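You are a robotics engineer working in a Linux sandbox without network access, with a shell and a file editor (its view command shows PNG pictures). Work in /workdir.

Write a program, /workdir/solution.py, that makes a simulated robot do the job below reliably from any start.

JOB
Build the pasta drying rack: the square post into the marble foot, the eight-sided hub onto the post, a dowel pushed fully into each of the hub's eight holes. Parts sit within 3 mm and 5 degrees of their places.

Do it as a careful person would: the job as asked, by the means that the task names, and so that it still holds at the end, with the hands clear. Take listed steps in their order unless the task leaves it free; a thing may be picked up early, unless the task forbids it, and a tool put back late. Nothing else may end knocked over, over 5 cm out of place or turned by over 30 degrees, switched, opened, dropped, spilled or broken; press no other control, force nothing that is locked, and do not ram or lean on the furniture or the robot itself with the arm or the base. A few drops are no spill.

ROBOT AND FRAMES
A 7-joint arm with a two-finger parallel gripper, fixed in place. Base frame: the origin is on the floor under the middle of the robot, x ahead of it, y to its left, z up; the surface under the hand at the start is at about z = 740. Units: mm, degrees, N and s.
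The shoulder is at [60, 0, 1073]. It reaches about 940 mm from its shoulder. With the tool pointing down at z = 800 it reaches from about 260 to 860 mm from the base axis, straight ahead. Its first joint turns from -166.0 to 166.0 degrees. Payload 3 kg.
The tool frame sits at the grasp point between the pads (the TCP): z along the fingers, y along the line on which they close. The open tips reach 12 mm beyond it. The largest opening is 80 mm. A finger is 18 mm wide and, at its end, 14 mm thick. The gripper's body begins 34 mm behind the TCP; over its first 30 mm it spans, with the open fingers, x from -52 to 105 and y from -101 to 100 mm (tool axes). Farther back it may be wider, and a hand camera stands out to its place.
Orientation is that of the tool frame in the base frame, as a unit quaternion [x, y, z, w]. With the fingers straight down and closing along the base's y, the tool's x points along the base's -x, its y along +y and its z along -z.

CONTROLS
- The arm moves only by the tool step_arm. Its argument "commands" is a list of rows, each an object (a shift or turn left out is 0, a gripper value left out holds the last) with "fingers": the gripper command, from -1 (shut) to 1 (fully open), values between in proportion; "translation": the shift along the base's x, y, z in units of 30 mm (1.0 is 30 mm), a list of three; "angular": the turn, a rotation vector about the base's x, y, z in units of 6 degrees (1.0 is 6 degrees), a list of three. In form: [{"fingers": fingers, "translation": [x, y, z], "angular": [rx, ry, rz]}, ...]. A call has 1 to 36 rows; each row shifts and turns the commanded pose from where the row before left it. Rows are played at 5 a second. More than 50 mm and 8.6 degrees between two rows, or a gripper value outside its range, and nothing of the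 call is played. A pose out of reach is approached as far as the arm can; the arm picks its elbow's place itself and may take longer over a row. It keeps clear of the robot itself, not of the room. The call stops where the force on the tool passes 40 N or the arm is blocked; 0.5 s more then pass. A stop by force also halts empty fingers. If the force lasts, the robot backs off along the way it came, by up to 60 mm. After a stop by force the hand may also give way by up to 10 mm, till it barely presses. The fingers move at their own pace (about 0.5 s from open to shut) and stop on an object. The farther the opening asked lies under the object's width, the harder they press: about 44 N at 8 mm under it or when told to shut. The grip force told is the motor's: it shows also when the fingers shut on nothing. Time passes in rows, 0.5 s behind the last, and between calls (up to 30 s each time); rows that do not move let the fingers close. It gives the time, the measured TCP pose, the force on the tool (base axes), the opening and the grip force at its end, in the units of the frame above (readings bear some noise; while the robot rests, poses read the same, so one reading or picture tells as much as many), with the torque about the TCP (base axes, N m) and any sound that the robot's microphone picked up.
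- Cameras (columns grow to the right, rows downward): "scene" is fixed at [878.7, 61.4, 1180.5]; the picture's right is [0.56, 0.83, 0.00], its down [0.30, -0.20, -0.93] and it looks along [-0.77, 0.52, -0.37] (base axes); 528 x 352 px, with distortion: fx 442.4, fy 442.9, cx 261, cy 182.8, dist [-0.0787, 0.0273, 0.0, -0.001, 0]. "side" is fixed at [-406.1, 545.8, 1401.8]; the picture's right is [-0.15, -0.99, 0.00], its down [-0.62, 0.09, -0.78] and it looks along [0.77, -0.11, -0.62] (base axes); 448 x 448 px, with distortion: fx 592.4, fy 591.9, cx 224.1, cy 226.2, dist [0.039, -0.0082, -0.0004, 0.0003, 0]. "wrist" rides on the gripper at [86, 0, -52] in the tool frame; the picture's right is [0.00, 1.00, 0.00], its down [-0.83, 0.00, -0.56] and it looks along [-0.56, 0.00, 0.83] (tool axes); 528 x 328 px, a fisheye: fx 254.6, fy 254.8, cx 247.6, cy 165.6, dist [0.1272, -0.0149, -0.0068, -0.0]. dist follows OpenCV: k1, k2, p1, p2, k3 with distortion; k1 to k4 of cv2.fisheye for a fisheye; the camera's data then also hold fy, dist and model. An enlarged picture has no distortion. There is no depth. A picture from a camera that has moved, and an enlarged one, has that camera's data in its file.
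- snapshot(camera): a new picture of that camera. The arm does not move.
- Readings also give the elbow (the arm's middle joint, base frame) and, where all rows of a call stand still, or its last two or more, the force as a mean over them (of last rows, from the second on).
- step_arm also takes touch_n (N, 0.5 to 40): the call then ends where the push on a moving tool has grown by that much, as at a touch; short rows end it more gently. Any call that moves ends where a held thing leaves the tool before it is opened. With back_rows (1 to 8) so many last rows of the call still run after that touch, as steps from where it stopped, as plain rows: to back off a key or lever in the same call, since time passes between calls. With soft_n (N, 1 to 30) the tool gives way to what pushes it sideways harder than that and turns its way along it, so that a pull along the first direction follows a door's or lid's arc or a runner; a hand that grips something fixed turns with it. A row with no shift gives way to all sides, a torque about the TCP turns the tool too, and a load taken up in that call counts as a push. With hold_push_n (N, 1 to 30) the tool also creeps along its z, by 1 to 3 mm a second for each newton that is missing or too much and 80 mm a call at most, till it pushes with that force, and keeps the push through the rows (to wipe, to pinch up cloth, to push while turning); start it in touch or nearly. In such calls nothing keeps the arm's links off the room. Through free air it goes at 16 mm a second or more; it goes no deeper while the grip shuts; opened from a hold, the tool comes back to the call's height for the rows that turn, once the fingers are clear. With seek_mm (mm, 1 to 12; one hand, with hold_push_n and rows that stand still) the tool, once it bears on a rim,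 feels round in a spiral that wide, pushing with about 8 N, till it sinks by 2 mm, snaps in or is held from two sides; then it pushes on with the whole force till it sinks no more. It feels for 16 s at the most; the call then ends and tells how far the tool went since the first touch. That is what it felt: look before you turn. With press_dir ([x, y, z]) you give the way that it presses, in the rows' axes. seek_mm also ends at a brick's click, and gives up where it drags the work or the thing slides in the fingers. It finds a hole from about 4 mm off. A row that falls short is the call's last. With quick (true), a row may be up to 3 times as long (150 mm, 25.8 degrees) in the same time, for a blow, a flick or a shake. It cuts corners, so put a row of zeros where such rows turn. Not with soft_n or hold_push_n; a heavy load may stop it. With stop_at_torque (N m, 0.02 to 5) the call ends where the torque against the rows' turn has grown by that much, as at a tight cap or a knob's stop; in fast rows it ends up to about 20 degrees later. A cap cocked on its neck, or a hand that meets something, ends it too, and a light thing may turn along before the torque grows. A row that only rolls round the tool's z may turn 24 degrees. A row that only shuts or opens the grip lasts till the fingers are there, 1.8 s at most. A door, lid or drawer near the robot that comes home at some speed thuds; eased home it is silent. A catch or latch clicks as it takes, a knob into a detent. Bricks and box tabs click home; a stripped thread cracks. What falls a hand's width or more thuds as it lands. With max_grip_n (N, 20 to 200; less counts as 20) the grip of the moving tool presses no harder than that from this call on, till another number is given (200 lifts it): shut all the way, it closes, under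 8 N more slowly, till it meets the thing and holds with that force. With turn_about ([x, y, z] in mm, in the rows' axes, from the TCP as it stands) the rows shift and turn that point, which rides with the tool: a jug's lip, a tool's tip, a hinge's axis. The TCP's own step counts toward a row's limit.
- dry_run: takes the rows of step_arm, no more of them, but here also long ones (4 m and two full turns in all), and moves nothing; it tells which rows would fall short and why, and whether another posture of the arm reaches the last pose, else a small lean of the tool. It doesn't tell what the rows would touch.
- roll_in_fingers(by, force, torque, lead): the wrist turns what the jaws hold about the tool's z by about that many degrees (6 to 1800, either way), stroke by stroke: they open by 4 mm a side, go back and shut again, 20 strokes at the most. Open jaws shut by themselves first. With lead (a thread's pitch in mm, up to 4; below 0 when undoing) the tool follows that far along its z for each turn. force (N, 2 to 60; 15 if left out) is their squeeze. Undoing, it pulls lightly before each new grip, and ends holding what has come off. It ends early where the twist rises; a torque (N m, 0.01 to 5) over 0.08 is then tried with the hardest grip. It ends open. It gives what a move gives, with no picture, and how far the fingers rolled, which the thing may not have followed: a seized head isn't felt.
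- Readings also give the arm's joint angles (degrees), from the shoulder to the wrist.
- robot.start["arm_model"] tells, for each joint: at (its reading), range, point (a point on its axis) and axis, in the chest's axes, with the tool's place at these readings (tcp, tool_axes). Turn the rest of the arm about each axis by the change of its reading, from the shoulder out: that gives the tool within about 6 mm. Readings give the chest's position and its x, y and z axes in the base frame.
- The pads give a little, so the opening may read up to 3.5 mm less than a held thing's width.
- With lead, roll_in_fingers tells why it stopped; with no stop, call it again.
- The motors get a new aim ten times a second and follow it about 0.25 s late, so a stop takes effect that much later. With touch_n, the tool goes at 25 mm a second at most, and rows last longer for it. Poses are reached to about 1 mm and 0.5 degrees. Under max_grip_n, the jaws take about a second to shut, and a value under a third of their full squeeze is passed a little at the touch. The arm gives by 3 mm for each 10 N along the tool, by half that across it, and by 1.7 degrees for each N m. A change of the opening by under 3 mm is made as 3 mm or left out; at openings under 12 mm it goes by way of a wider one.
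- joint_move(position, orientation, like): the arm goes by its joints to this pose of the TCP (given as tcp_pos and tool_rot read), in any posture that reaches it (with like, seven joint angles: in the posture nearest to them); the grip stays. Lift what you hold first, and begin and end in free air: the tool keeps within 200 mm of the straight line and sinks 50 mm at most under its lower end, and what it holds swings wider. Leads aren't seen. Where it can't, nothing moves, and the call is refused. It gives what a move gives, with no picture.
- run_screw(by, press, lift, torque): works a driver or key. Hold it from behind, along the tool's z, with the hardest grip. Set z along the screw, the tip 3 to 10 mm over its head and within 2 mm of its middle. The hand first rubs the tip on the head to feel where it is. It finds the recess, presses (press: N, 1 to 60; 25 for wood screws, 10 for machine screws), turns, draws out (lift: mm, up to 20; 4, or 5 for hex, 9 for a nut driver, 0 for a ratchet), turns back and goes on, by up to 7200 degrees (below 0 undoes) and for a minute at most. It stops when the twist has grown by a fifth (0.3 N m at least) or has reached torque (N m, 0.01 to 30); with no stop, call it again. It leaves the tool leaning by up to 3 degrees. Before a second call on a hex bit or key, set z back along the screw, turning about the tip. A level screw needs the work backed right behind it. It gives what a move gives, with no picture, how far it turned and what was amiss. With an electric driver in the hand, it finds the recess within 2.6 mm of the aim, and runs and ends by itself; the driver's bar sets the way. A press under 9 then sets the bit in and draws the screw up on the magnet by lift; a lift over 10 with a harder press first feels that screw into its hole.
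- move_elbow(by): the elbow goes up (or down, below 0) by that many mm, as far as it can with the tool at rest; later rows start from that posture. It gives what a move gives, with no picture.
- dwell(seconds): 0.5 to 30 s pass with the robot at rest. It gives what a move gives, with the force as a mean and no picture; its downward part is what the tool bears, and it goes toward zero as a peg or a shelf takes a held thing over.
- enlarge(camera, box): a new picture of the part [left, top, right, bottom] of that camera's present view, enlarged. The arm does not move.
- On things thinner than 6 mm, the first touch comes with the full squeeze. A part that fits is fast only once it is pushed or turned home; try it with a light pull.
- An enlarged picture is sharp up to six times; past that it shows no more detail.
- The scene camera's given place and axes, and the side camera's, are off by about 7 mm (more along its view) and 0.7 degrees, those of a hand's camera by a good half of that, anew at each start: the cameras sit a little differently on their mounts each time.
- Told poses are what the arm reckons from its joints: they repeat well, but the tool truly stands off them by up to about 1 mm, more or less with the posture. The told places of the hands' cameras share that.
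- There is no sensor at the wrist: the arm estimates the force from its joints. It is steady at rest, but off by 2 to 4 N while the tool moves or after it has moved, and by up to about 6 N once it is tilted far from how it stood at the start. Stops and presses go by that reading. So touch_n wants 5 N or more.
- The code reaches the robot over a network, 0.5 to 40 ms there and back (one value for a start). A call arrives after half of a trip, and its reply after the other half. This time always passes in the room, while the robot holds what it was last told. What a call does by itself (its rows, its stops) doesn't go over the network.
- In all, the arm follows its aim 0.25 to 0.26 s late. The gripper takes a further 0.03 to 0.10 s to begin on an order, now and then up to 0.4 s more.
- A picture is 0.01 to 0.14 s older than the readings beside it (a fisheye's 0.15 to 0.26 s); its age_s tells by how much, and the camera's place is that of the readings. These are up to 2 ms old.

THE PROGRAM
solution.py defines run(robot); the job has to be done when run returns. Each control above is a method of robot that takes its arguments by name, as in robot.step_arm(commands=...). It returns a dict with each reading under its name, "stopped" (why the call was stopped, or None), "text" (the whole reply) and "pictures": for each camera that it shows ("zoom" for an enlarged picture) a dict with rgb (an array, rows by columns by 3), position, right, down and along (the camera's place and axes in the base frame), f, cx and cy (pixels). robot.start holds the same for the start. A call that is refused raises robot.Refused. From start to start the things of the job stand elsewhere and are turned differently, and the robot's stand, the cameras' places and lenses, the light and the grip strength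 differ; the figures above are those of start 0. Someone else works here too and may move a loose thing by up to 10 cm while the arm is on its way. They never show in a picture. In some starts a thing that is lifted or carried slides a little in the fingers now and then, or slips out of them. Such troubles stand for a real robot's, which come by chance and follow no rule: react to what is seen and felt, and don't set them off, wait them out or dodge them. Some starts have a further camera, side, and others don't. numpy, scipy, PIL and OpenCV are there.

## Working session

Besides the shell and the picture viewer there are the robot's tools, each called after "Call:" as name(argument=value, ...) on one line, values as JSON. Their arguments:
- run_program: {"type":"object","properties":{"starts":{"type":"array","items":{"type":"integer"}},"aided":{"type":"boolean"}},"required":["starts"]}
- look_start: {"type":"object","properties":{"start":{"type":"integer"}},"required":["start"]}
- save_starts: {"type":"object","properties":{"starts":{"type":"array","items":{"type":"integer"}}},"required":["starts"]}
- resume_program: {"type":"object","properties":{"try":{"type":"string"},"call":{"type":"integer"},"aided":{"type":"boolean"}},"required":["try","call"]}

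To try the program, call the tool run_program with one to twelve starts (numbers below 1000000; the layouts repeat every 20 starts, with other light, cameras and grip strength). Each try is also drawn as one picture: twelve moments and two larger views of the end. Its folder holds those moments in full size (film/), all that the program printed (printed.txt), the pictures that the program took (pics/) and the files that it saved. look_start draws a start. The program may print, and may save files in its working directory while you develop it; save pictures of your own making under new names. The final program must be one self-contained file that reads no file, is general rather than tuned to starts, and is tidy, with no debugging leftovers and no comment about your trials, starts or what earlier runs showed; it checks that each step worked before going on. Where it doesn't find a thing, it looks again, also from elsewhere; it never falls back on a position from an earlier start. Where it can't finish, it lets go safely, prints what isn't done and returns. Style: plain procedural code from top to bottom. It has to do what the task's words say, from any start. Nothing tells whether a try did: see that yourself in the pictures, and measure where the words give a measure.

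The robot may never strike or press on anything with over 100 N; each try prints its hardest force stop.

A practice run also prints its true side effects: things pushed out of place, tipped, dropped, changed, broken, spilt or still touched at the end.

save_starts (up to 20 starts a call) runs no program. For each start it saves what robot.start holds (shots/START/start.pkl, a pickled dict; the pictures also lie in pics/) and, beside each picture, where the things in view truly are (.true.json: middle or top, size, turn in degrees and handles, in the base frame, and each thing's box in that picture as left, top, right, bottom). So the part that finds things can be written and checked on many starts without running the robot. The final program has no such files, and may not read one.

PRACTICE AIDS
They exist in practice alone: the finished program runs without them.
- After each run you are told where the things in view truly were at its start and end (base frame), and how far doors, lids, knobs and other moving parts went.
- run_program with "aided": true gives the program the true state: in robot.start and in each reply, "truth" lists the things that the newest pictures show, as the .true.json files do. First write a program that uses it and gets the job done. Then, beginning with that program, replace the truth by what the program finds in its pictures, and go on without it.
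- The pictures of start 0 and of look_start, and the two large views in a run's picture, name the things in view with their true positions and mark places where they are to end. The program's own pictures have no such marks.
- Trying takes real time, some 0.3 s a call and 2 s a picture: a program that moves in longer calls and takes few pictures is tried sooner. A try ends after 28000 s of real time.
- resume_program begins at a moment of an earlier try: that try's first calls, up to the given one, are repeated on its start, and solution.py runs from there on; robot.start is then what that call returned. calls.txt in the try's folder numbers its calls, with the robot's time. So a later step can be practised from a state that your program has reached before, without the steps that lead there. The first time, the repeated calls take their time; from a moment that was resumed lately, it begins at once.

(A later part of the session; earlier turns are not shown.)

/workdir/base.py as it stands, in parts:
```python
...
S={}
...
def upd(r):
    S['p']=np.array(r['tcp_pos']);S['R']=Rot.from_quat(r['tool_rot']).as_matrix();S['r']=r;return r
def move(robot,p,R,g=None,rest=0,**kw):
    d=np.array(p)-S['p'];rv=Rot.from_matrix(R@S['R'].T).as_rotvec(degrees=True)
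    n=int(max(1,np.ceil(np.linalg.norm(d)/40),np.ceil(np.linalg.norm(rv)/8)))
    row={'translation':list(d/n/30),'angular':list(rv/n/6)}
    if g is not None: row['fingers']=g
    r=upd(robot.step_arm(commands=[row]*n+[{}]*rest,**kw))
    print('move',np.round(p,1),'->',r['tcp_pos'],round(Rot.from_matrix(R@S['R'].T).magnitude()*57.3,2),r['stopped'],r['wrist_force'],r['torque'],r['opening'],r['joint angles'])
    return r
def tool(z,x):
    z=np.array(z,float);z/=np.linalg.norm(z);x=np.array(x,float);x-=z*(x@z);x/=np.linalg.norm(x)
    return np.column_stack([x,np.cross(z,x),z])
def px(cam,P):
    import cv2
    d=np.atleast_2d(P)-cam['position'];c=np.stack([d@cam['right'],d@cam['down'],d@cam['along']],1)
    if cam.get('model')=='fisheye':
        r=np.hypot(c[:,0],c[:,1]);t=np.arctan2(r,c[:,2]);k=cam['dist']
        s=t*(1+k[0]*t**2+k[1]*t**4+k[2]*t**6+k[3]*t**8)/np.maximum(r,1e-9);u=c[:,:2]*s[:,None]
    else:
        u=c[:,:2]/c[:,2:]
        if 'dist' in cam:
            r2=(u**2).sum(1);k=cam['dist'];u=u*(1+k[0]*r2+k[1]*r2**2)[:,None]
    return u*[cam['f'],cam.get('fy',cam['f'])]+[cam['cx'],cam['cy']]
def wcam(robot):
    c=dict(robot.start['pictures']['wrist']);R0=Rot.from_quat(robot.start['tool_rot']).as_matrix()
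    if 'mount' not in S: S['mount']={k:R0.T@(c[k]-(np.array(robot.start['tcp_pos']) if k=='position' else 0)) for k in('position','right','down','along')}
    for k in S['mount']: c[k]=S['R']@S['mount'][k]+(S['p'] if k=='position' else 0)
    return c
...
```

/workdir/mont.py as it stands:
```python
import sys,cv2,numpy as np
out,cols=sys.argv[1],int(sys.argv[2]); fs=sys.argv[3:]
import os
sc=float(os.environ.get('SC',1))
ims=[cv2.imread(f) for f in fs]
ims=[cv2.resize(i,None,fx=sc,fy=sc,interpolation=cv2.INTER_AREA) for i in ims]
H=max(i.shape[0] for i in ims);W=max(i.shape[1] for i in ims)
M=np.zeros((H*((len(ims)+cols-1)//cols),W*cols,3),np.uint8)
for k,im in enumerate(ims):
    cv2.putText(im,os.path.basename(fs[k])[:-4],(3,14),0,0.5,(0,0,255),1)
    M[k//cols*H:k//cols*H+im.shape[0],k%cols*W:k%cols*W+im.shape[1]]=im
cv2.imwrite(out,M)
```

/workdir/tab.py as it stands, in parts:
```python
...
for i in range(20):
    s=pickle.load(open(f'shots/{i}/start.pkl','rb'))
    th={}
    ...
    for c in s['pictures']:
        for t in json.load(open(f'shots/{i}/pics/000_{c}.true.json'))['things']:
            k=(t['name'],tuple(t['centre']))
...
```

View /workdir/tmp/a.png

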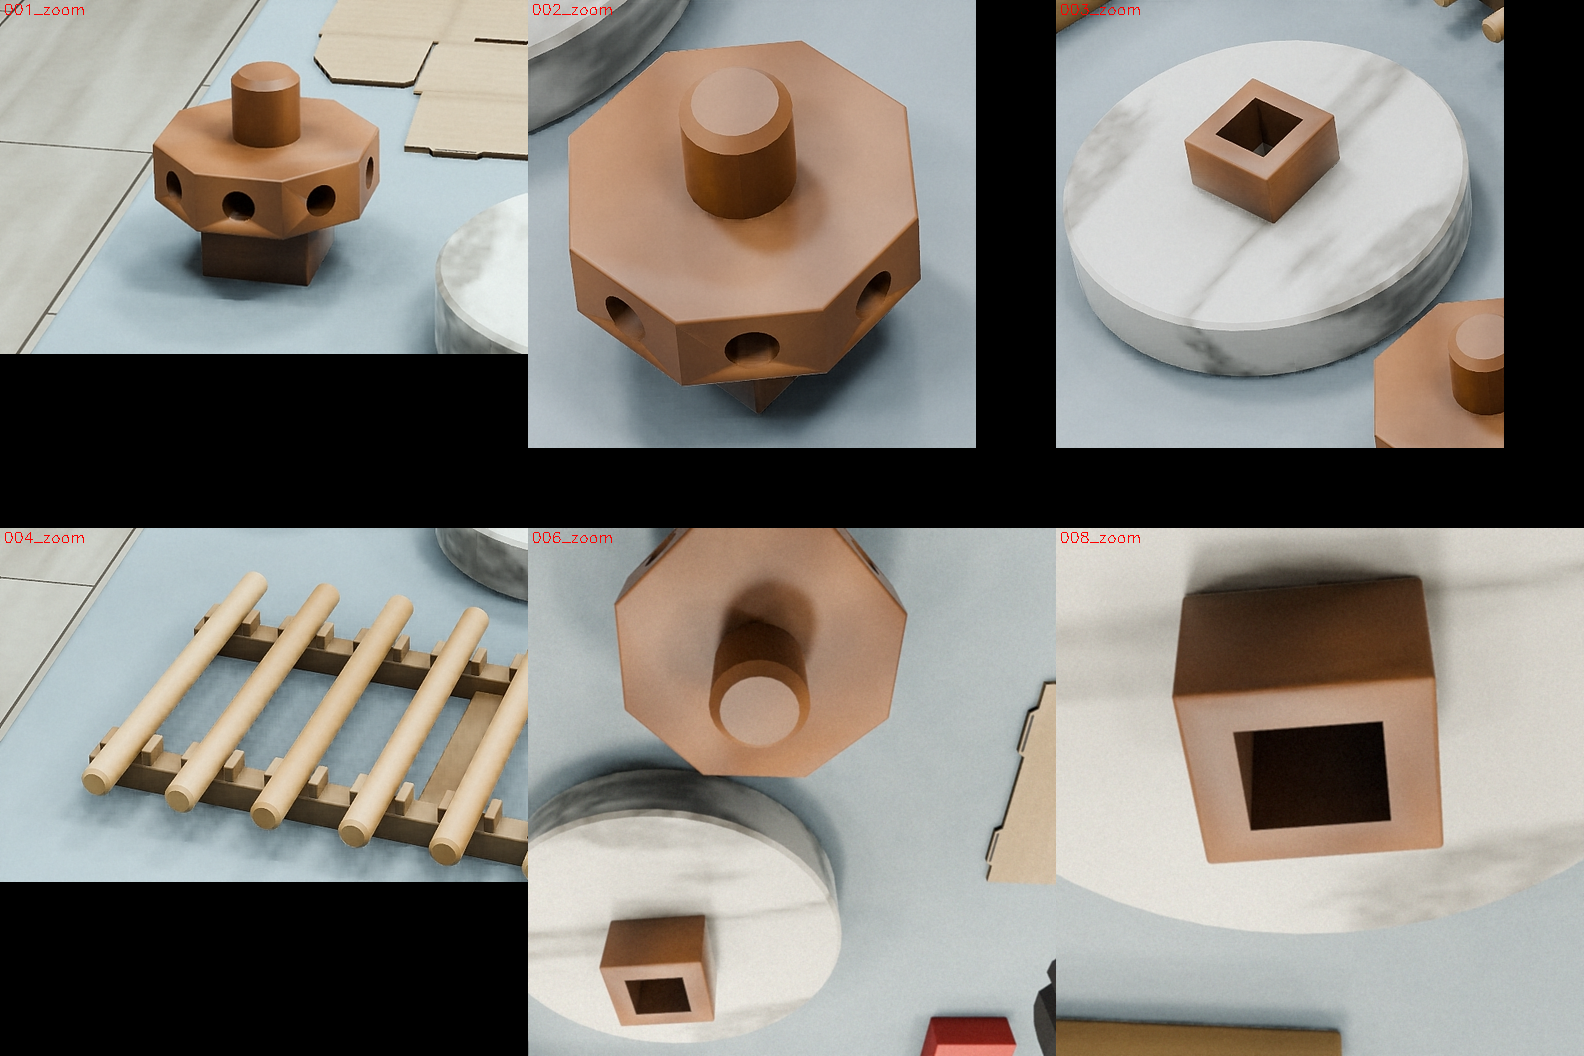

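View /workdir/tmp/b.png

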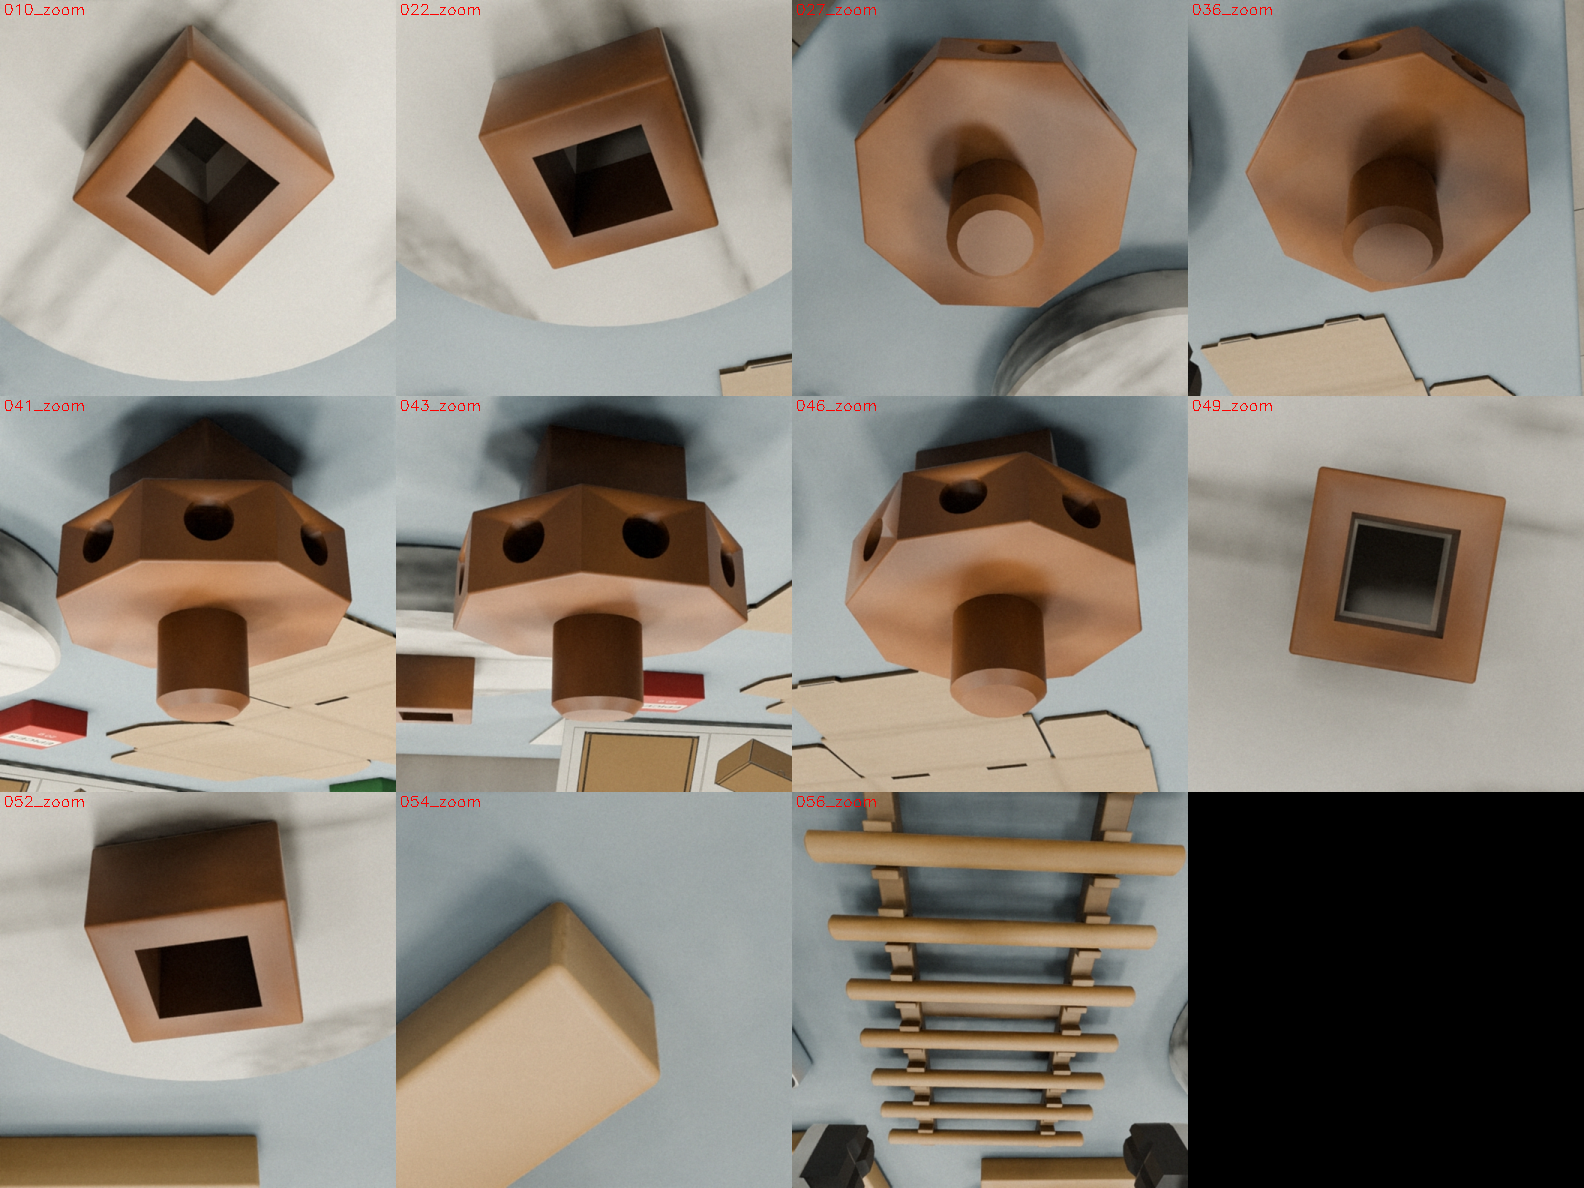

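```bash
cd /workdir; f=(runs/004_start0/pics/*zoom.png); SC=0.8 python3 mont.py tmp/a.png 3 ${f[0]} ${f[1]} ${f[2]} ${f[3]} runs/004_start0/pics/008_wrist.png; head -20 runs/004_start0/printed.txt; head -20 runs/004_start0/calls.txt
```

```text
move [ 300.  420. 1100.] -> [300.6, 419.7, 1099.4] 0.3 None [-0.1, -0.8, -0.3] [0.09, -0.15, 0.05] 40.1 [70.1, -12.4, -9.3, 128.0, -2.4, 64.1, 5.5]
move [ 300.  420. 1100.] -> [299.2, 420.1, 1099.9] 0.5 None [0.2, -0.3, 0.9] [0.07, -0.03, 0.06] 40.1 [62.4, -12.4, -1.9, 128.2, -0.6, 63.9, 94.8]
move [235. 616. 905.] -> [235.4, 615.7, 904.4] 0.58 None [-0.3, -0.2, 0.3] [0.11, -0.19, 0.04] 80.0 [70.6, 27.2, 3.7, 106.4, -2.0, 46.6, 74.8]
move [235. 616. 905.] -> [234.6, 616.0, 905.5] 0.23 None [0.7, -1.2, 0.3] [0.2, -0.03, -0.02] 80.0 [62.7, 27.5, 12.4, 106.6, -7.8, 46.6, 29.3]
move [235. 616. 905.] -> [235.5, 615.6, 904.4] 0.12 None [-0.3, -0.8, 0.3] [0.07, -0.08, 0.1] 80.0 [53.0, 29.2, 23.1, 106.1, -15.0, 47.7, -26.4]
move [235. 616. 905.] -> [234.2, 615.9, 905.3] 0.34 None [-0.5, -0.7, -1.1] [0.15, -0.23, 0.0] 80.0 [43.3, 31.9, 34.0, 105.8, -22.7, 49.3, -81.8]
move [235. 616. 905.] -> [234.6, 615.6, 905.7] 0.61 None [1.0, 0.8, -0.7] [0.1, 0.15, 0.03] 80.0 [37.1, 34.4, 41.3, 105.7, -29.0, 50.5, -127.5]
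move [235. 616. 855.] -> [235.3, 616.1, 855.0] 0.62 None [0.4, -1.5, 0.0] [0.22, -0.03, 0.18] 80.0 [53.6, 34.4, 22.0, 106.4, -17.7, 42.5, -35.3]
move [235. 616. 855.] -> [235.3, 615.4, 854.9] 0.4 None [0.6, -0.3, -0.1] [0.13, 0.1, -0.05] 80.0 [65.5, 32.5, 9.2, 106.6, -7.8, 41.7, 29.3]
move [ 97. 537. 909.] -> [96.9, 537.4, 908.9] 0.26 None [1.8, -1.2, -0.1] [0.14, 0.21, 0.05] 80.0 [79.6, 12.1, 6.4, 129.5, -2.2, 38.3, 87.6]
move [ 97. 537. 909.] -> [96.6, 536.8, 908.3] 0.17 None [0.8, -0.4, -0.3] [0.13, -0.01, 0.08] 80.0 [73.0, 12.3, 13.0, 129.5, -4.1, 38.5, 38.9]
move [ 97. 537. 909.] -> [97.1, 536.8, 908.8] 0.37 None [0.3, -0.4, 0.1] [-0.07, -0.13, 0.13] 80.0 [68.6, 12.6, 17.4, 129.3, -6.2, 39.0, -19.5]
move [ 97. 537. 909.] -> [97.6, 536.8, 909.4] 0.48 None [0.5, -1.3, -1.2] [0.17, 0.11, 0.13] 80.0 [59.8, 13.3, 26.0, 129.3, -8.6, 39.0, -78.1]
move [ 97. 537. 859.] -> [96.5, 536.6, 858.7] 0.34 None [1.4, -1.4, 0.0] [0.19, 0.05, 0.15] 80.0 [71.1, 18.7, 14.5, 129.9, -9.1, 32.3, -27.5]
move [ 97. 537. 859.] -> [98.0, 536.6, 858.5] 0.24 None [0.1, -0.9, 0.3] [0.15, 0.01, -0.02] 80.0 [81.0, 18.1, 4.7, 130.1, -2.6, 31.7, 37.7]
[ 97.         438.09672221 871.71059186] [[ 4.90485376e-17 -1.00000000e+00  9.99976494e-17]
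 [-8.56976592e-01  9.47652981e-18  5.15085547e-01]
 [-5.15085547e-01 -1.10990693e-16 -8.56976592e-01]]
move [ 97.  438.1 871.7] -> [97.1, 437.8, 872.0] 0.27 None [0.5, -0.2, -0.4] [0.04, 0.08, 0.1] 80.0 [107.2, 9.6, -29.7, 163.1, -25.9, -24.1, 16.0]
[ 43.69640927 444.67547264 862.73781143] [[-4.04411437e-01 -8.66025404e-01  2.93907961e-01]
1 2.2 s step_arm
2 2.3 s enlarge
3 2.3 s enlarge
4 5.3 s step_arm
5 5.3 s enlarge
6 5.4 s enlarge
7 5.4 s snapshot
8 7.9 s step_arm
9 7.9 s enlarge
10 10.3 s step_arm
11 10.3 s enlarge
12 12.8 s step_arm
13 12.8 s enlarge
14 15.3 s step_arm
15 15.3 s enlarge
16 17.7 s step_arm
17 17.7 s enlarge
18 21.2 s step_arm
19 21.2 s enlarge
20 24.0 s step_arm
```

View /workdir/tmp/a.png

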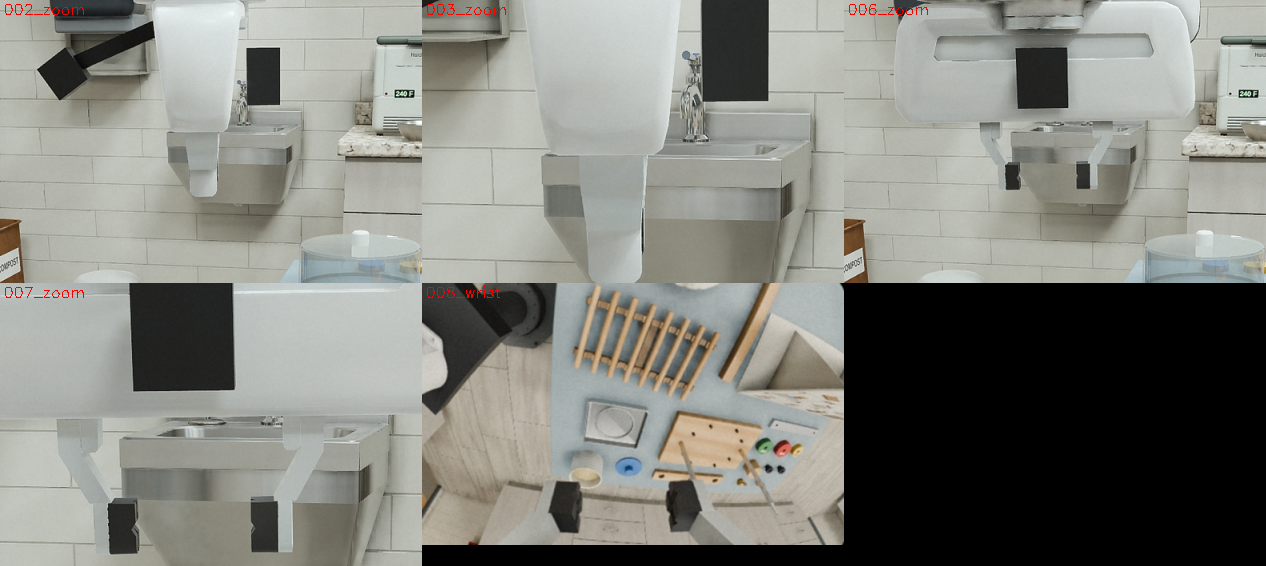

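```bash
cd /workdir; cat > geo1.py <<'E'
import pickle,numpy as np,cv2
from scipy.spatial.transform import Rotation as Rot
from scipy.optimize import least_squares
L=pickle.load(open('runs/004_start0/log.pkl','rb'))
def proj(c,P,he=np.zeros(6)):
    C=np.column_stack([c['right'],c['down'],c['along']])
    X=((P-c['position'])@C-he[:3])@Rot.from_rotvec(he[3:],degrees=True).as_matrix()
    return X[:,:2]/X[:,2:]*c['f']+[c['cx'],c['cy']]
def campos(c,he): return c['position']+np.column_stack([c['right'],c['down'],c['along']])@he[:3]
def seg(a,b,n=10):
    t=np.linspace(.15,.85,n)[:,None];a=np.array(a,float);b=np.array(b,float)
    return a+t*(b-a),np.tile((b-a)/np.linalg.norm(b-a),(n,1))
def ring(n,ap,z,k=10):
    r=ap/np.cos(np.pi/n);a=(np.arange(n+1)-.5)*2*np.pi/n
    V=np.stack([r*np.cos(a),r*np.sin(a),np.full(n+1,z)],1)
    s=[seg(V[i],V[i+1],k) for i in range(n)]
    return np.vstack([x[0] for x in s]),np.vstack([x[1] for x in s])
def circ(c,u,v,r,n=24):
    a=np.arange(n)[:,None]*2*np.pi/n;u=np.array(u,float);v=np.array(v,float)
    return np.array(c)+r*(np.cos(a)*u+np.sin(a)*v),-np.sin(a)*u+np.cos(a)*v
D=dict(sock=12.5,col=21.,ftop=55.,mr=79.,mz=29.,ap=37.,ztop=52.,zbot=26.,hz=39.,hr=6.4,kr=12.,kr2=9.,kz=78.,kz2=75.)
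def model(tag,D,eye):
    P=[];T=[];V=[];N=[]
    def add(name,pt,vis=None):
        P.append(pt[0]);T.append(pt[1]);V.append(np.ones(len(pt[0]),bool) if vis is None else vis&np.ones(len(pt[0]),bool));N.extend([name]*len(pt[0]))
    if tag=='foot':
        add('sock',ring(4,D['sock'],D['ftop'],12))
        p=ring(4,D['col'],D['ftop'],12);n=np.cross(p[1],[0,0,1]);add('col',p,((eye-p[0])*n).sum(1)<0)
        p=ring(4,D['col'],D['mz']+1,12);add('colb',p,((eye-p[0])*n).sum(1)>20)
        p=circ([0,0,D['mz']],[1,0,0],[0,1,0],D['mr'],60);n=np.cross(p[1],[0,0,1]);add('mar',p,((eye-p[0])*n).sum(1)<-50)
    else:
        p=ring(8,D['ap'],D['ztop']);n=np.cross(p[1],[0,0,1])
        d=p[0]-eye;d2=d[:,:2]/np.linalg.norm(d[:,:2],axis=1)[:,None];off=np.abs(d2[:,0]*eye[1]-d2[:,1]*eye[0])
        f=((eye-p[0])*n).sum(1)
        add('top',p,(f<0)&(off>14));add('topn',p,(f>30))
        p=ring(8,D['ap'],D['zbot']);add('bot',p,f>30)
        for k in range(8):
            u=np.array([np.cos(k*np.pi/4),np.sin(k*np.pi/4),0]);c=u*D['ap']+[0,0,D['hz']]
            add('hole',circ(c,np.cross([0,0,1],u),[0,0,1],D['hr'],16),(eye-c)@u>.45*np.linalg.norm(eye-c))
        add('knob',circ([0,0,D['kz']],[1,0,0],[0,1,0],D['kr2']))
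        p=circ([0,0,D['kz2']],[1,0,0],[0,1,0],D['kr']);n=np.cross(p[1],[0,0,1]);add('knob2',p,((eye-p[0])*n).sum(1)>20)
    return np.vstack(P),np.vstack(T),np.concatenate(V),np.array(N)
def search(img,u,n,reach):
    s=np.arange(-reach-1,reach+1.1,.5);t=np.stack([-n[:,1],n[:,0]],1);pr=0
    for k in(-2,0,2):
        q=(u[:,None]+n[:,None]*s[None,:,None]+t[:,None]*k).astype(np.float32)
        pr=pr+cv2.remap(img,q[...,0],q[...,1],cv2.INTER_LINEAR,borderMode=cv2.BORDER_REPLICATE)/3
    g=np.linalg.norm(pr[:,2:]-pr[:,:-2],axis=2);s=s[1:-1]
    i=np.clip((g*np.exp(-.5*(s/reach)**2)).argmax(1),1,len(s)-2);r=np.arange(len(u))
    a,b,c=g[r,i-1],g[r,i],g[r,i+1]
    return s[i]+.5*np.clip(.5*(a-c)/np.minimum(a-2*b+c,-1e-6),-1,1),b
views=[l for l in L if l['tag'] in('foot','hub')]
for v in views: v['img']=cv2.GaussianBlur(v['pic']['rgb'].astype(np.float32),(0,0),1.)
keys=list(D);nv=len(views)
x=np.r_[np.zeros(6),235,616,740,-130,97,537,740,43,[D[k] for k in keys],np.zeros(3*nv)];x0=x.copy()
def world(x,i):
    v=views[i];o=x[6:10] if v['tag']=='foot' else x[10:14]
    R=Rot.from_euler('z',o[3],degrees=True).as_matrix();t=o[:3]+x[14+len(keys)+3*i:][:3]
    P,T,V,N=model(v['tag'],dict(zip(keys,x[14:])),(campos(v['pic'],x[:6])-t)@R)
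    return P@R.T+t,T@R.T,V,N
for it,reach in enumerate((30,20,12,8,6,4,3,3)):
    obs=[]
    for i,v in enumerate(views):
        P,T,V,N=world(x,i);u=proj(v['pic'],P,x[:6]);d=proj(v['pic'],P+.1*T,x[:6])-u;d/=np.linalg.norm(d,axis=1)[:,None];n=d[:,::-1]*[1,-1]
        o,g=search(v['img'],u,n,reach);H,W=v['img'].shape[:2]
        ok=V&(g>3)&(u.min(1)>5)&(u[:,0]<W-5)&(u[:,1]<H-5)
        obs.append((ok,(u+o[:,None]*n)[ok],n[ok],N[ok]))
    def res(x,prior=True):
        r=[((proj(views[i]['pic'],world(x,i)[0][ok],x[:6])-u)*n).sum(1) for i,(ok,u,n,N) in enumerate(obs)]
        if not prior: return r
        return np.concatenate(r+[(x[14:14+len(keys)]-x0[14:14+len(keys)])*(.2 if it>2 else 50),x[14+len(keys):]*(2 if it>1 else 20),[(x[14+keys.index('ftop')]-55)*50,(x[14+keys.index('kz')]-78)*50]])
    x=least_squares(res,x,loss='soft_l1',f_scale=max(reach/6,.5),max_nfev=12).x
print(np.round(x[:14],2));print({k:round(float(a),2) for k,a in zip(keys,x[14:])});print(np.round(x[14+len(keys):].reshape(-1,3),2).tolist())
r=np.concatenate(res(x,False));N=np.concatenate([o[3] for o in obs])
for k in set(N): print(k,(N==k).sum(),np.round(np.median(r[N==k]),2),np.round(np.median(np.abs(r[N==k])),2))
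for i,v in enumerate(views):
    im=v['pic']['rgb'][...,::-1].copy();P,T,V,N=world(x,i)
    for u in proj(v['pic'],P[V],x[:6]): cv2.circle(im,tuple(np.round(u*8).astype(int)),8,(0,255,0),-1,cv2.LINE_AA,3)
    cv2.imwrite(f'tmp/g{i}.png',im)
np.save('tmp/he0.npy',x[:6])
E
time python3 geo1.py; python3 mont.py tmp/a.png 2 tmp/g0.png tmp/g7.png tmp/g13.png tmp/g14.png
```

```text
[-2.6500e+00  7.3000e-01  1.0340e+01 -4.1000e-01  2.8000e-01  8.0000e-02
  2.3502e+02  6.1464e+02  7.4004e+02 -1.2950e+02  9.7020e+01  5.3578e+02
  7.3989e+02  4.3040e+01]
{'sock': 12.14, 'col': 20.74, 'ftop': 55.0, 'mr': 79.41, 'mz': 29.01, 'ap': 39.84, 'ztop': 51.67, 'zbot': 28.48, 'hz': 40.03, 'hr': 6.08, 'kr': 8.18, 'kr2': 10.01, 'kz': 78.0, 'kz2': 73.67}
[[0.07, 0.0, 0.07], [0.2, 0.17, 0.01], [-0.04, -0.06, -0.32], [0.08, -0.01, -0.17], [0.06, 0.06, 0.11], [-0.18, 0.23, -0.14], [-0.03, -0.09, 0.19], [0.07, 0.12, -0.16], [-0.08, 0.01, 0.01], [-0.01, 0.12, -0.07], [-0.1, 0.07, -0.19], [0.05, 0.13, 0.24], [-0.01, 0.03, 0.34], [0.09, -0.18, 0.01], [0.13, -0.11, 0.23], [-0.14, -0.31, -0.41], [-1.7, -0.03, 0.55], [0.12, -0.28, -0.1]]
topn 160 -0.16 0.61
bot 160 0.07 0.39
knob 204 -0.01 0.27
col 276 -0.13 0.49
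colb 119 0.01 0.43
sock 432 0.04 0.2
mar 123 0.01 0.31
knob2 68 0.01 1.47
hole 110 -0.03 0.45
top 337 0.02 0.17
real	0m56.605s
user	1m0.858s
sys	0m0.290s
```

View /workdir/tmp/a.png

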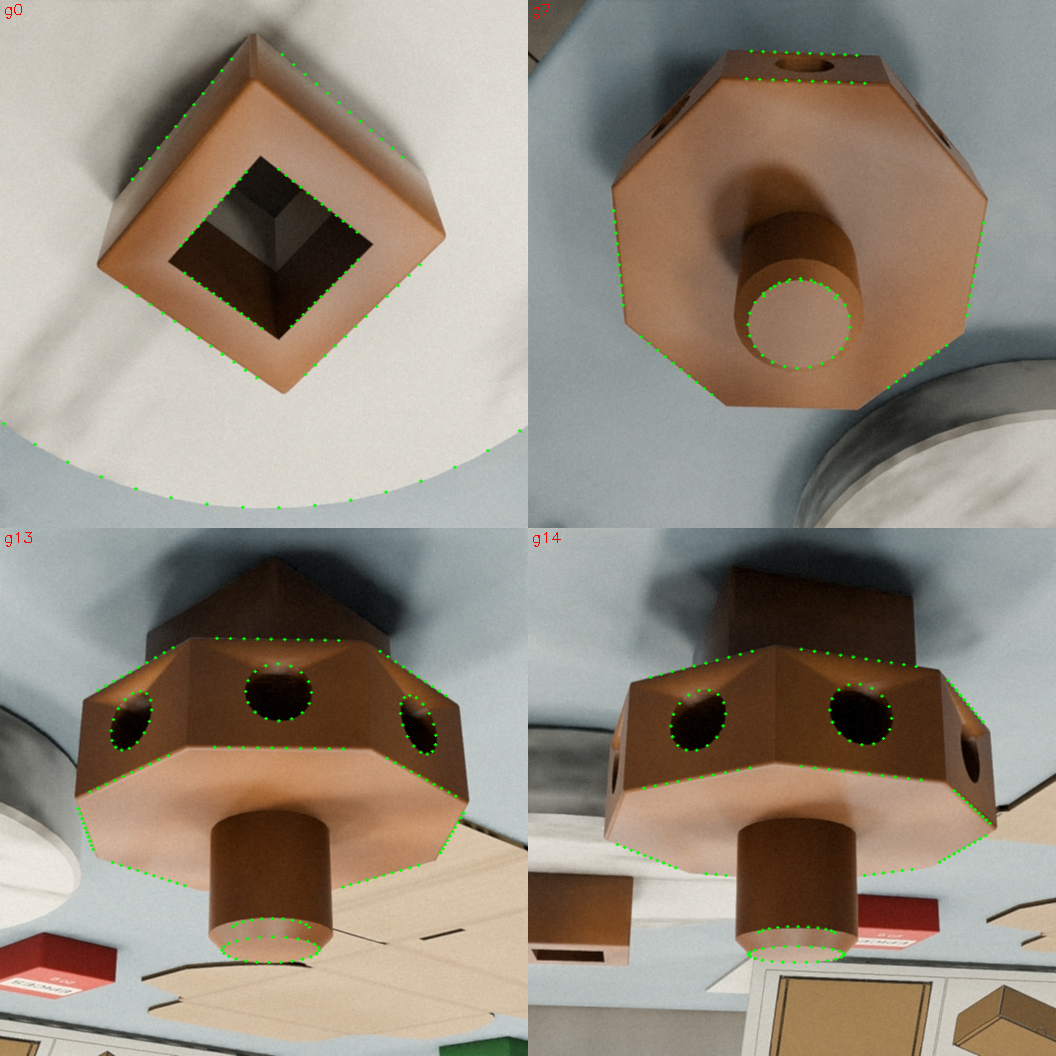

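```bash
cd /workdir; cat > rect.py <<'E'
import pickle,numpy as np,cv2,json,sys
from base import px
def truth(i):
    d={}
    for c in('scene','wrist','side'):
        for t in json.load(open(f'shots/{i}/pics/000_{c}.true.json'))['things']:
            l=d.setdefault(t['name'],[])
            if not any(x['centre']==t['centre'] for x in l): l.append(t)
    return d
if __name__=='__main__':
  U=np.array([1,1,0])/2**.5;V=np.array([-1,1,0])/2**.5
  ims=[]
  for i in (0,6,9,2):
    s=pickle.load(open(f'shots/{i}/start.pkl','rb'));t=truth(i)
    o=np.array(t['whey pan'][0]['centre']) if 'whey pan' in t else np.array([615,360,0]);o[2]=0
    u,v=np.meshgrid(np.arange(-150,650,1.5),np.arange(-200,650,1.5))
    P=o+u.reshape(-1,1)*U+v.reshape(-1,1)*V+[0,0,740]
    c=s['pictures']['wrist'];q=px(c,P).astype(np.float32).reshape(*u.shape,2)
    im=cv2.remap(c['rgb'],q[...,0],q[...,1],cv2.INTER_LINEAR)[::-1,:,::-1].copy()
    for k in range(-100,650,100):
        cv2.line(im,(int((k+150)/1.5),0),(int((k+150)/1.5),600),(0,255,0),1);cv2.line(im,(0,int((650-k)/1.5)),(600,int((650-k)/1.5)),(0,255,0),1)
        cv2.putText(im,str(k),(int((k+150)/1.5),12),0,.4,(0,0,255));cv2.putText(im,str(k),(0,int((650-k)/1.5)),0,.4,(0,0,255))
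    ims.append(im)
  cv2.imwrite('tmp/a.png',np.vstack([np.hstack(ims[:2]),np.hstack(ims[2:])]))
  for i in range(20):
    t=truth(i)
    if 'whey pan' in t:
        o=np.array(t['whey pan'][0]['centre']);print(i,'pan',round(o@U),round(o@V),[(n,round((np.array(t[n][0]['centre'])-o)@U),round((np.array(t[n][0]['centre'])-o)@V)) for n in('square post','marble foot','eight-sided hub','dowel rest') if n in t])
E
python3 rect.py
```

```text
0 pan 540 -130 [('square post', 226, 288), ('marble foot', 62, 400), ('eight-sided hub', -92, 441), ('dowel rest', 27, 197)]
1 pan 640 -330 [('square post', 225, 385), ('marble foot', 91, 417), ('eight-sided hub', -76, 470), ('dowel rest', 19, 203)]
2 pan 590 -130 [('square post', 204, 384), ('marble foot', 67, 395), ('eight-sided hub', -99, 475), ('dowel rest', -9, 186)]
3 pan 590 -180 [('square post', 204, 375), ('marble foot', 37, 439), ('eight-sided hub', -115, 352), ('dowel rest', -3, 208)]
5 pan 590 -180 [('square post', 211, 400), ('marble foot', 46, 435), ('eight-sided hub', -102, 318), ('dowel rest', 30, 164)]
6 pan 590 -280 [('square post', 228, 332), ('marble foot', 54, 401), ('eight-sided hub', -110, 453), ('dowel rest', -7, 191)]
7 pan 590 -180 [('square post', 212, 304), ('marble foot', 77, 395), ('eight-sided hub', -83, 394), ('dowel rest', 6, 198)]
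11 pan 490 -129 [('square post', 231, 356), ('marble foot', 47, 403), ('eight-sided hub', -109, 372), ('dowel rest', 30, 165)]
12 pan 590 -130 [('square post', 204, 397), ('marble foot', 65, 416), ('eight-sided hub', -104, 363), ('dowel rest', 3, 194)]
13 pan 640 -230 [('square post', 228, 369), ('marble foot', 88, 409), ('eight-sided hub', -97, 455), ('dowel rest', 2, 199)]
15 pan 640 -180 [('square post', 229, 392), ('marble foot', 78, 417), ('eight-sided hub', -89, 417), ('dowel rest', 28, 185)]
16 pan 540 -180 [('square post', 220, 323), ('marble foot', 62, 416), ('eight-sided hub', -112, 372), ('dowel rest', 4, 177)]
17 pan 590 -230 [('square post', 218, 344), ('marble foot', 28, 396), ('eight-sided hub', -121, 469)]
```

View /workdir/tmp/a.png

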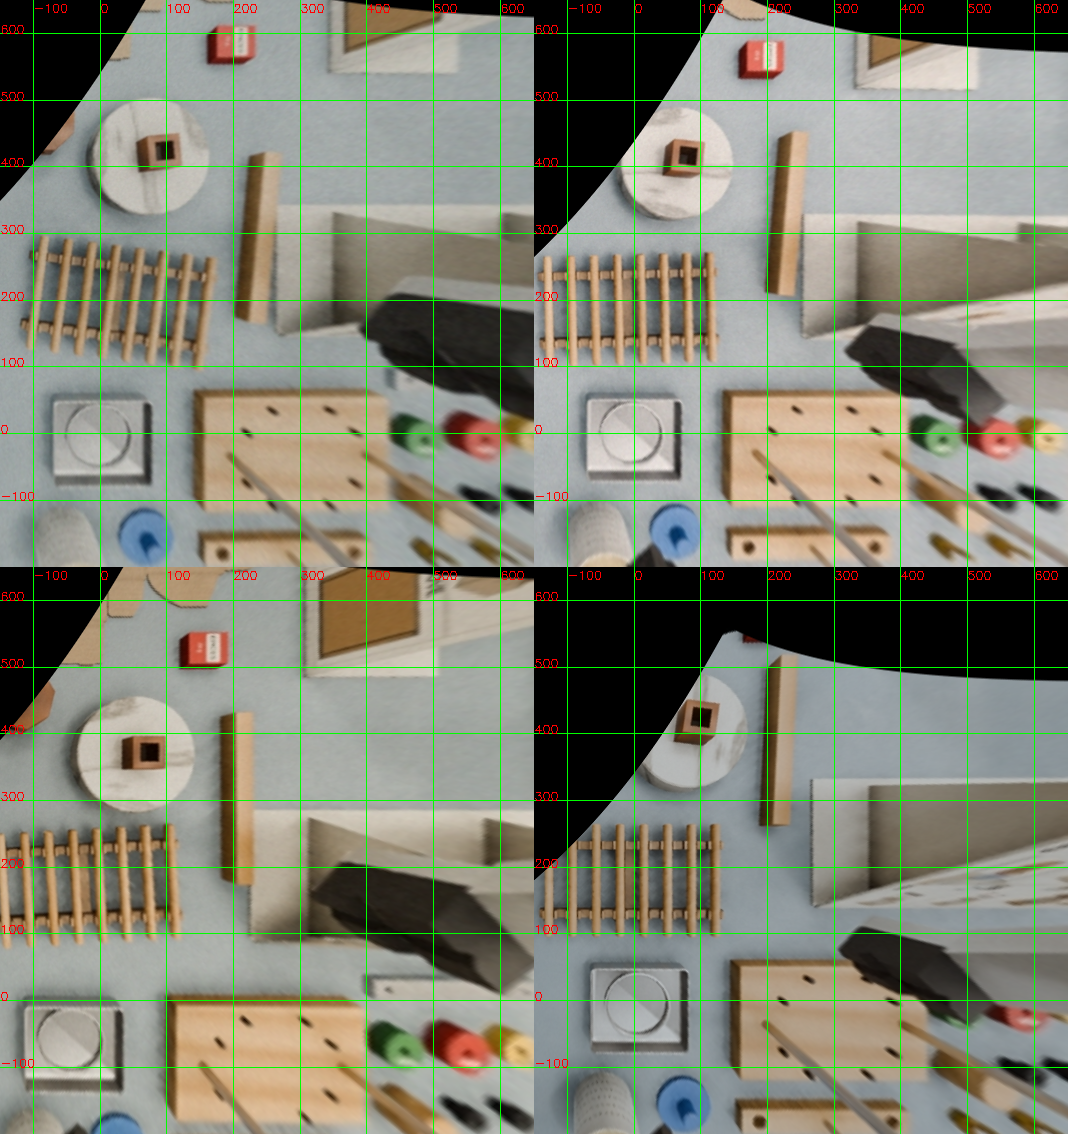

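```bash
cd /workdir; cat base.py > solution.py; cat >> solution.py <<'E'
def run(robot):
    upd(robot.start)
    def down(az): return tool([0,0,-1],[np.cos(np.radians(az)),np.sin(np.radians(az)),0])
    p=np.array([300,500,1000.]);R=down(230)
    def rep(tag,r):
        upd(r);print(tag,r['t'],np.round(S['p']-p,1),np.round(Rot.from_matrix(S['R']@R.T).as_rotvec(degrees=True),2),r['wrist_force'],r['torque'],r['stopped'])
    rep('a',move(robot,p,R))
    for k in range(3): rep('zero',robot.step_arm(commands=[{}]*2))
    for k in range(8): rep('+.3x',robot.step_arm(commands=[{'translation':[.01,0,0]}]))
    for k in range(8): rep('-.3x',robot.step_arm(commands=[{'translation':[-.01,0,0]}]))
    for k in range(5): rep('+.3z',robot.step_arm(commands=[{'translation':[0,0,.01]}]))
    for k in range(5): rep('+.15rz',robot.step_arm(commands=[{'angular':[0,0,.025]}]))
    for k in range(5): rep('+.15rx',robot.step_arm(commands=[{'angular':[.025,0,0]}]))
    for k in range(4): rep('corr',move(robot,p,R))
    for k in range(6): rep('+5y',robot.step_arm(commands=[{'translation':[0,1/30,0]}]*5))
    for k in range(6): rep('-5y',robot.step_arm(commands=[{'translation':[0,-1/30,0]}]*5))
    rep('dwell',robot.dwell(seconds=2))
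E
```

```text
(no output)
```

Call:
run_program(starts=[0], aided=true)

```text
start 0: the program ran to its end; ended at 51 s after 52 calls; force stops 0; side effects: none; picture: runs/005_start0/film.png
truly, at the start (base frame, mm): marble foot middle [235.0, 616.0, 767.0], turned -130.0 degrees; square post middle [430.0, 653.0, 752.0], turned -49.0 degrees; eight-sided hub middle [97.0, 537.0, 779.0], turned 43.0 degrees; dowel middle [259.0, 375.0, 758.0], turned 38.0 degrees; dowel middle [286.0, 395.0, 758.0], turned 38.0 degrees; dowel middle [313.0, 416.0, 758.0], turned 38.0 degrees; dowel middle [340.0, 437.0, 758.0], turned 38.0 degrees; dowel middle [367.0, 458.0, 758.0], turned 38.0 degrees; dowel middle [394.0, 479.0, 758.0], turned 38.0 degrees; dowel middle [421.0, 499.0, 758.0], turned 38.0 degrees; dowel middle [448.0, 520.0, 758.0], turned 38.0 degrees; dowel rest middle [354.0, 448.0, 749.0], turned -52.0 degrees; whey pan middle [474.0, 290.0, 751.0], turned 45.0 degrees
truly, at the end (base frame, mm): marble foot middle [235.0, 616.0, 767.0], turned -130.0 degrees; square post middle [430.0, 653.0, 752.0], turned -49.0 degrees; eight-sided hub middle [97.0, 537.0, 779.0], turned 43.0 degrees; dowel middle [259.0, 375.0, 758.0], turned 38.0 degrees; dowel middle [286.0, 395.0, 758.0], turned 38.0 degrees; dowel middle [313.0, 416.0, 758.0], turned 38.0 degrees; dowel middle [340.0, 437.0, 758.0], turned 38.0 degrees; dowel middle [367.0, 458.0, 758.0], turned 38.0 degrees; dowel middle [394.0, 479.0, 758.0], turned 38.0 degrees; dowel middle [421.0, 499.0, 758.0], turned 38.0 degrees; dowel middle [448.0, 520.0, 758.0], turned 38.0 degrees; dowel rest middle [354.0, 448.0, 749.0], turned -52.0 degrees; whey pan middle [474.0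, 290.0, 751.0], turned 45.0 degrees; brown mailer right inner wall middle [61.0, 695.0, 741.0], turned to 0.0 degrees (shut 90.0, open 0.0); spice box middle [208.0, 824.0, 749.0], turned -45.0 degrees; brown mailer right wall top middle [38.0, 717.0, 741.0], turned to 0.0 degrees (shut 90.0, open 0.0)
truly, parts that move: brown mailer right inner wall turns from 90 (shut) to 0 (open) degrees: 0 at the start, 0 to 0 on the way, 0 at the end; brown mailer right wall top turns from 90 (shut) to 0 (open) degrees: 0 at the start, 0 to 0 on the way, 0 at the end
24.2 [ 0.  -0.2  1.7] [ 0.2  -0.16  0.57] [0.6, -0.3, -0.8] [-0.01, -0.05, -0.07] None
+.15rx 24.9 [ 0.  -0.2  1.7] [ 0.2  -0.16  0.57] [0.4, -0.1, -0.4] [-0.03, -0.07, -0.06] None
+.15rx 25.6 [ 0.  -0.2  1.7] [ 0.2  -0.16  0.57] [0.5, -0.1, -0.8] [-0.03, -0.05, -0.07] None
+.15rx 26.3 [ 0.2 -0.2  1.7] [0.52 0.24 0.57] [0.6, -1.1, -0.3] [0.07, -0.05, -0.03] None
+.15rx 27.1 [ 0.  -0.4  1.7] [ 0.92 -0.08  0.57] [1.3, -1.4, -0.7] [0.11, 0.07, 0.01] None
move [ 300.  500. 1000.] -> [300.2, 500.0, 999.6] 0.26 None [1.0, -0.7, 0.8] [0.02, 0.01, -0.01] 80.0 [67.6, 5.9, -3.3, 122.2, 0.4, 52.2, 13.9]
corr 27.8 [ 0.2  0.  -0.4] [-0.26  0.01  0.05] [1.0, -0.7, 0.8] [0.02, 0.01, -0.01] None
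move [ 300.  500. 1000.] -> [300.1, 500.0, 999.6] 0.26 None [1.1, -1.1, 0.9] [0.06, 0.02, -0.01] 80.0 [67.6, 5.9, -3.3, 122.2, 0.4, 52.2, 13.9]
corr 28.5 [ 0.1  0.  -0.4] [-0.26  0.01  0.05] [1.1, -1.1, 0.9] [0.06, 0.02, -0.01] None
move [ 300.  500. 1000.] -> [299.1, 500.7, 1000.7] 0.26 None [0.4, -0.7, -0.6] [0.18, 0.03, 0.1] 80.0 [67.7, 5.6, -3.3, 122.5, 0.3, 51.7, 14.1]
corr 29.2 [-0.9  0.7  0.7] [ 0.2  -0.16  0.05] [0.4, -0.7, -0.6] [0.18, 0.03, 0.1] None
move [ 300.  500. 1000.] -> [300.1, 499.7, 999.8] 0.26 None [0.3, -1.1, -0.1] [0.17, 0.03, 0.05] 80.0 [67.6, 5.6, -3.3, 122.6, 0.3, 51.5, 14.0]
corr 29.9 [ 0.1 -0.3 -0.2] [ 0.2  -0.16  0.05] [0.3, -1.1, -0.1] [0.17, 0.03, 0.05] None
+5y 31.5 [0.5 5.  0.1] [ 0.2  -0.16  0.05] [0.7, -1.6, -0.9] [0.09, -0.06, 0.1] None
+5y 33.0 [0.3 9.7 0.1] [ 0.2  -0.16  0.05] [0.5, -0.9, 0.4] [0.02, -0.13, -0.04] None
+5y 34.5 [ 0.8 14.4  0.3] [ 0.2  -0.16  0.05] [1.3, -1.6, 0.0] [0.25, -0.02, 0.13] None
+5y 36.0 [ 0.  20.3 -0.1] [0.37 0.3  0.05] [1.2, -1.4, -0.8] [0.18, 0.03, 0.05] None
+5y 37.5 [ 0.8 24.9  0.2] [0.37 0.3  0.05] [0.4, -1.8, -1.0] [0.17, -0.06, 0.05] None
+5y 39.1 [ 0.  29.9  0. ] [0.37 0.3  0.05] [-0.2, -1.6, -0.6] [0.3, -0.12, 0.05] None
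-5y 40.6 [ 0.6 25.1 -0.6] [0.37 0.3  0.05] [0.4, -0.5, -0.6] [0.08, 0.12, -0.04] None
-5y 42.1 [ 0.5 19.4  0. ] [0.52 0.24 0.05] [-0.1, 0.4, -0.2] [0.04, -0.09, 0.07] None
-5y 43.6 [ 0.3 14.9 -0.3] [0.52 0.24 0.05] [0.2, 0.2, -0.2] [-0.04, 0.06, 0.03] None
-5y 45.1 [ 0.9 10.1 -0.5] [0.52 0.24 0.05] [0.8, 0.0, -0.9] [0.07, 0.07, 0.1] None
-5y 46.7 [ 0.9  4.9 -0.1] [0.37 0.3  0.05] [1.0, 0.0, -0.6] [0.1, 0.12, 0.19] None
-5y 48.2 [ 0.3 -0.1 -0.2] [0.52 0.24 0.05] [0.4, -0.7, -0.2] [0.07, 0.15, -0.07] None
dwell 50.7 [ 0.3 -0.1 -0.3] [0.37 0.3  0.05] [0.5, -0.5, -0.4] [0.04, 0.16, -0.07] None
```

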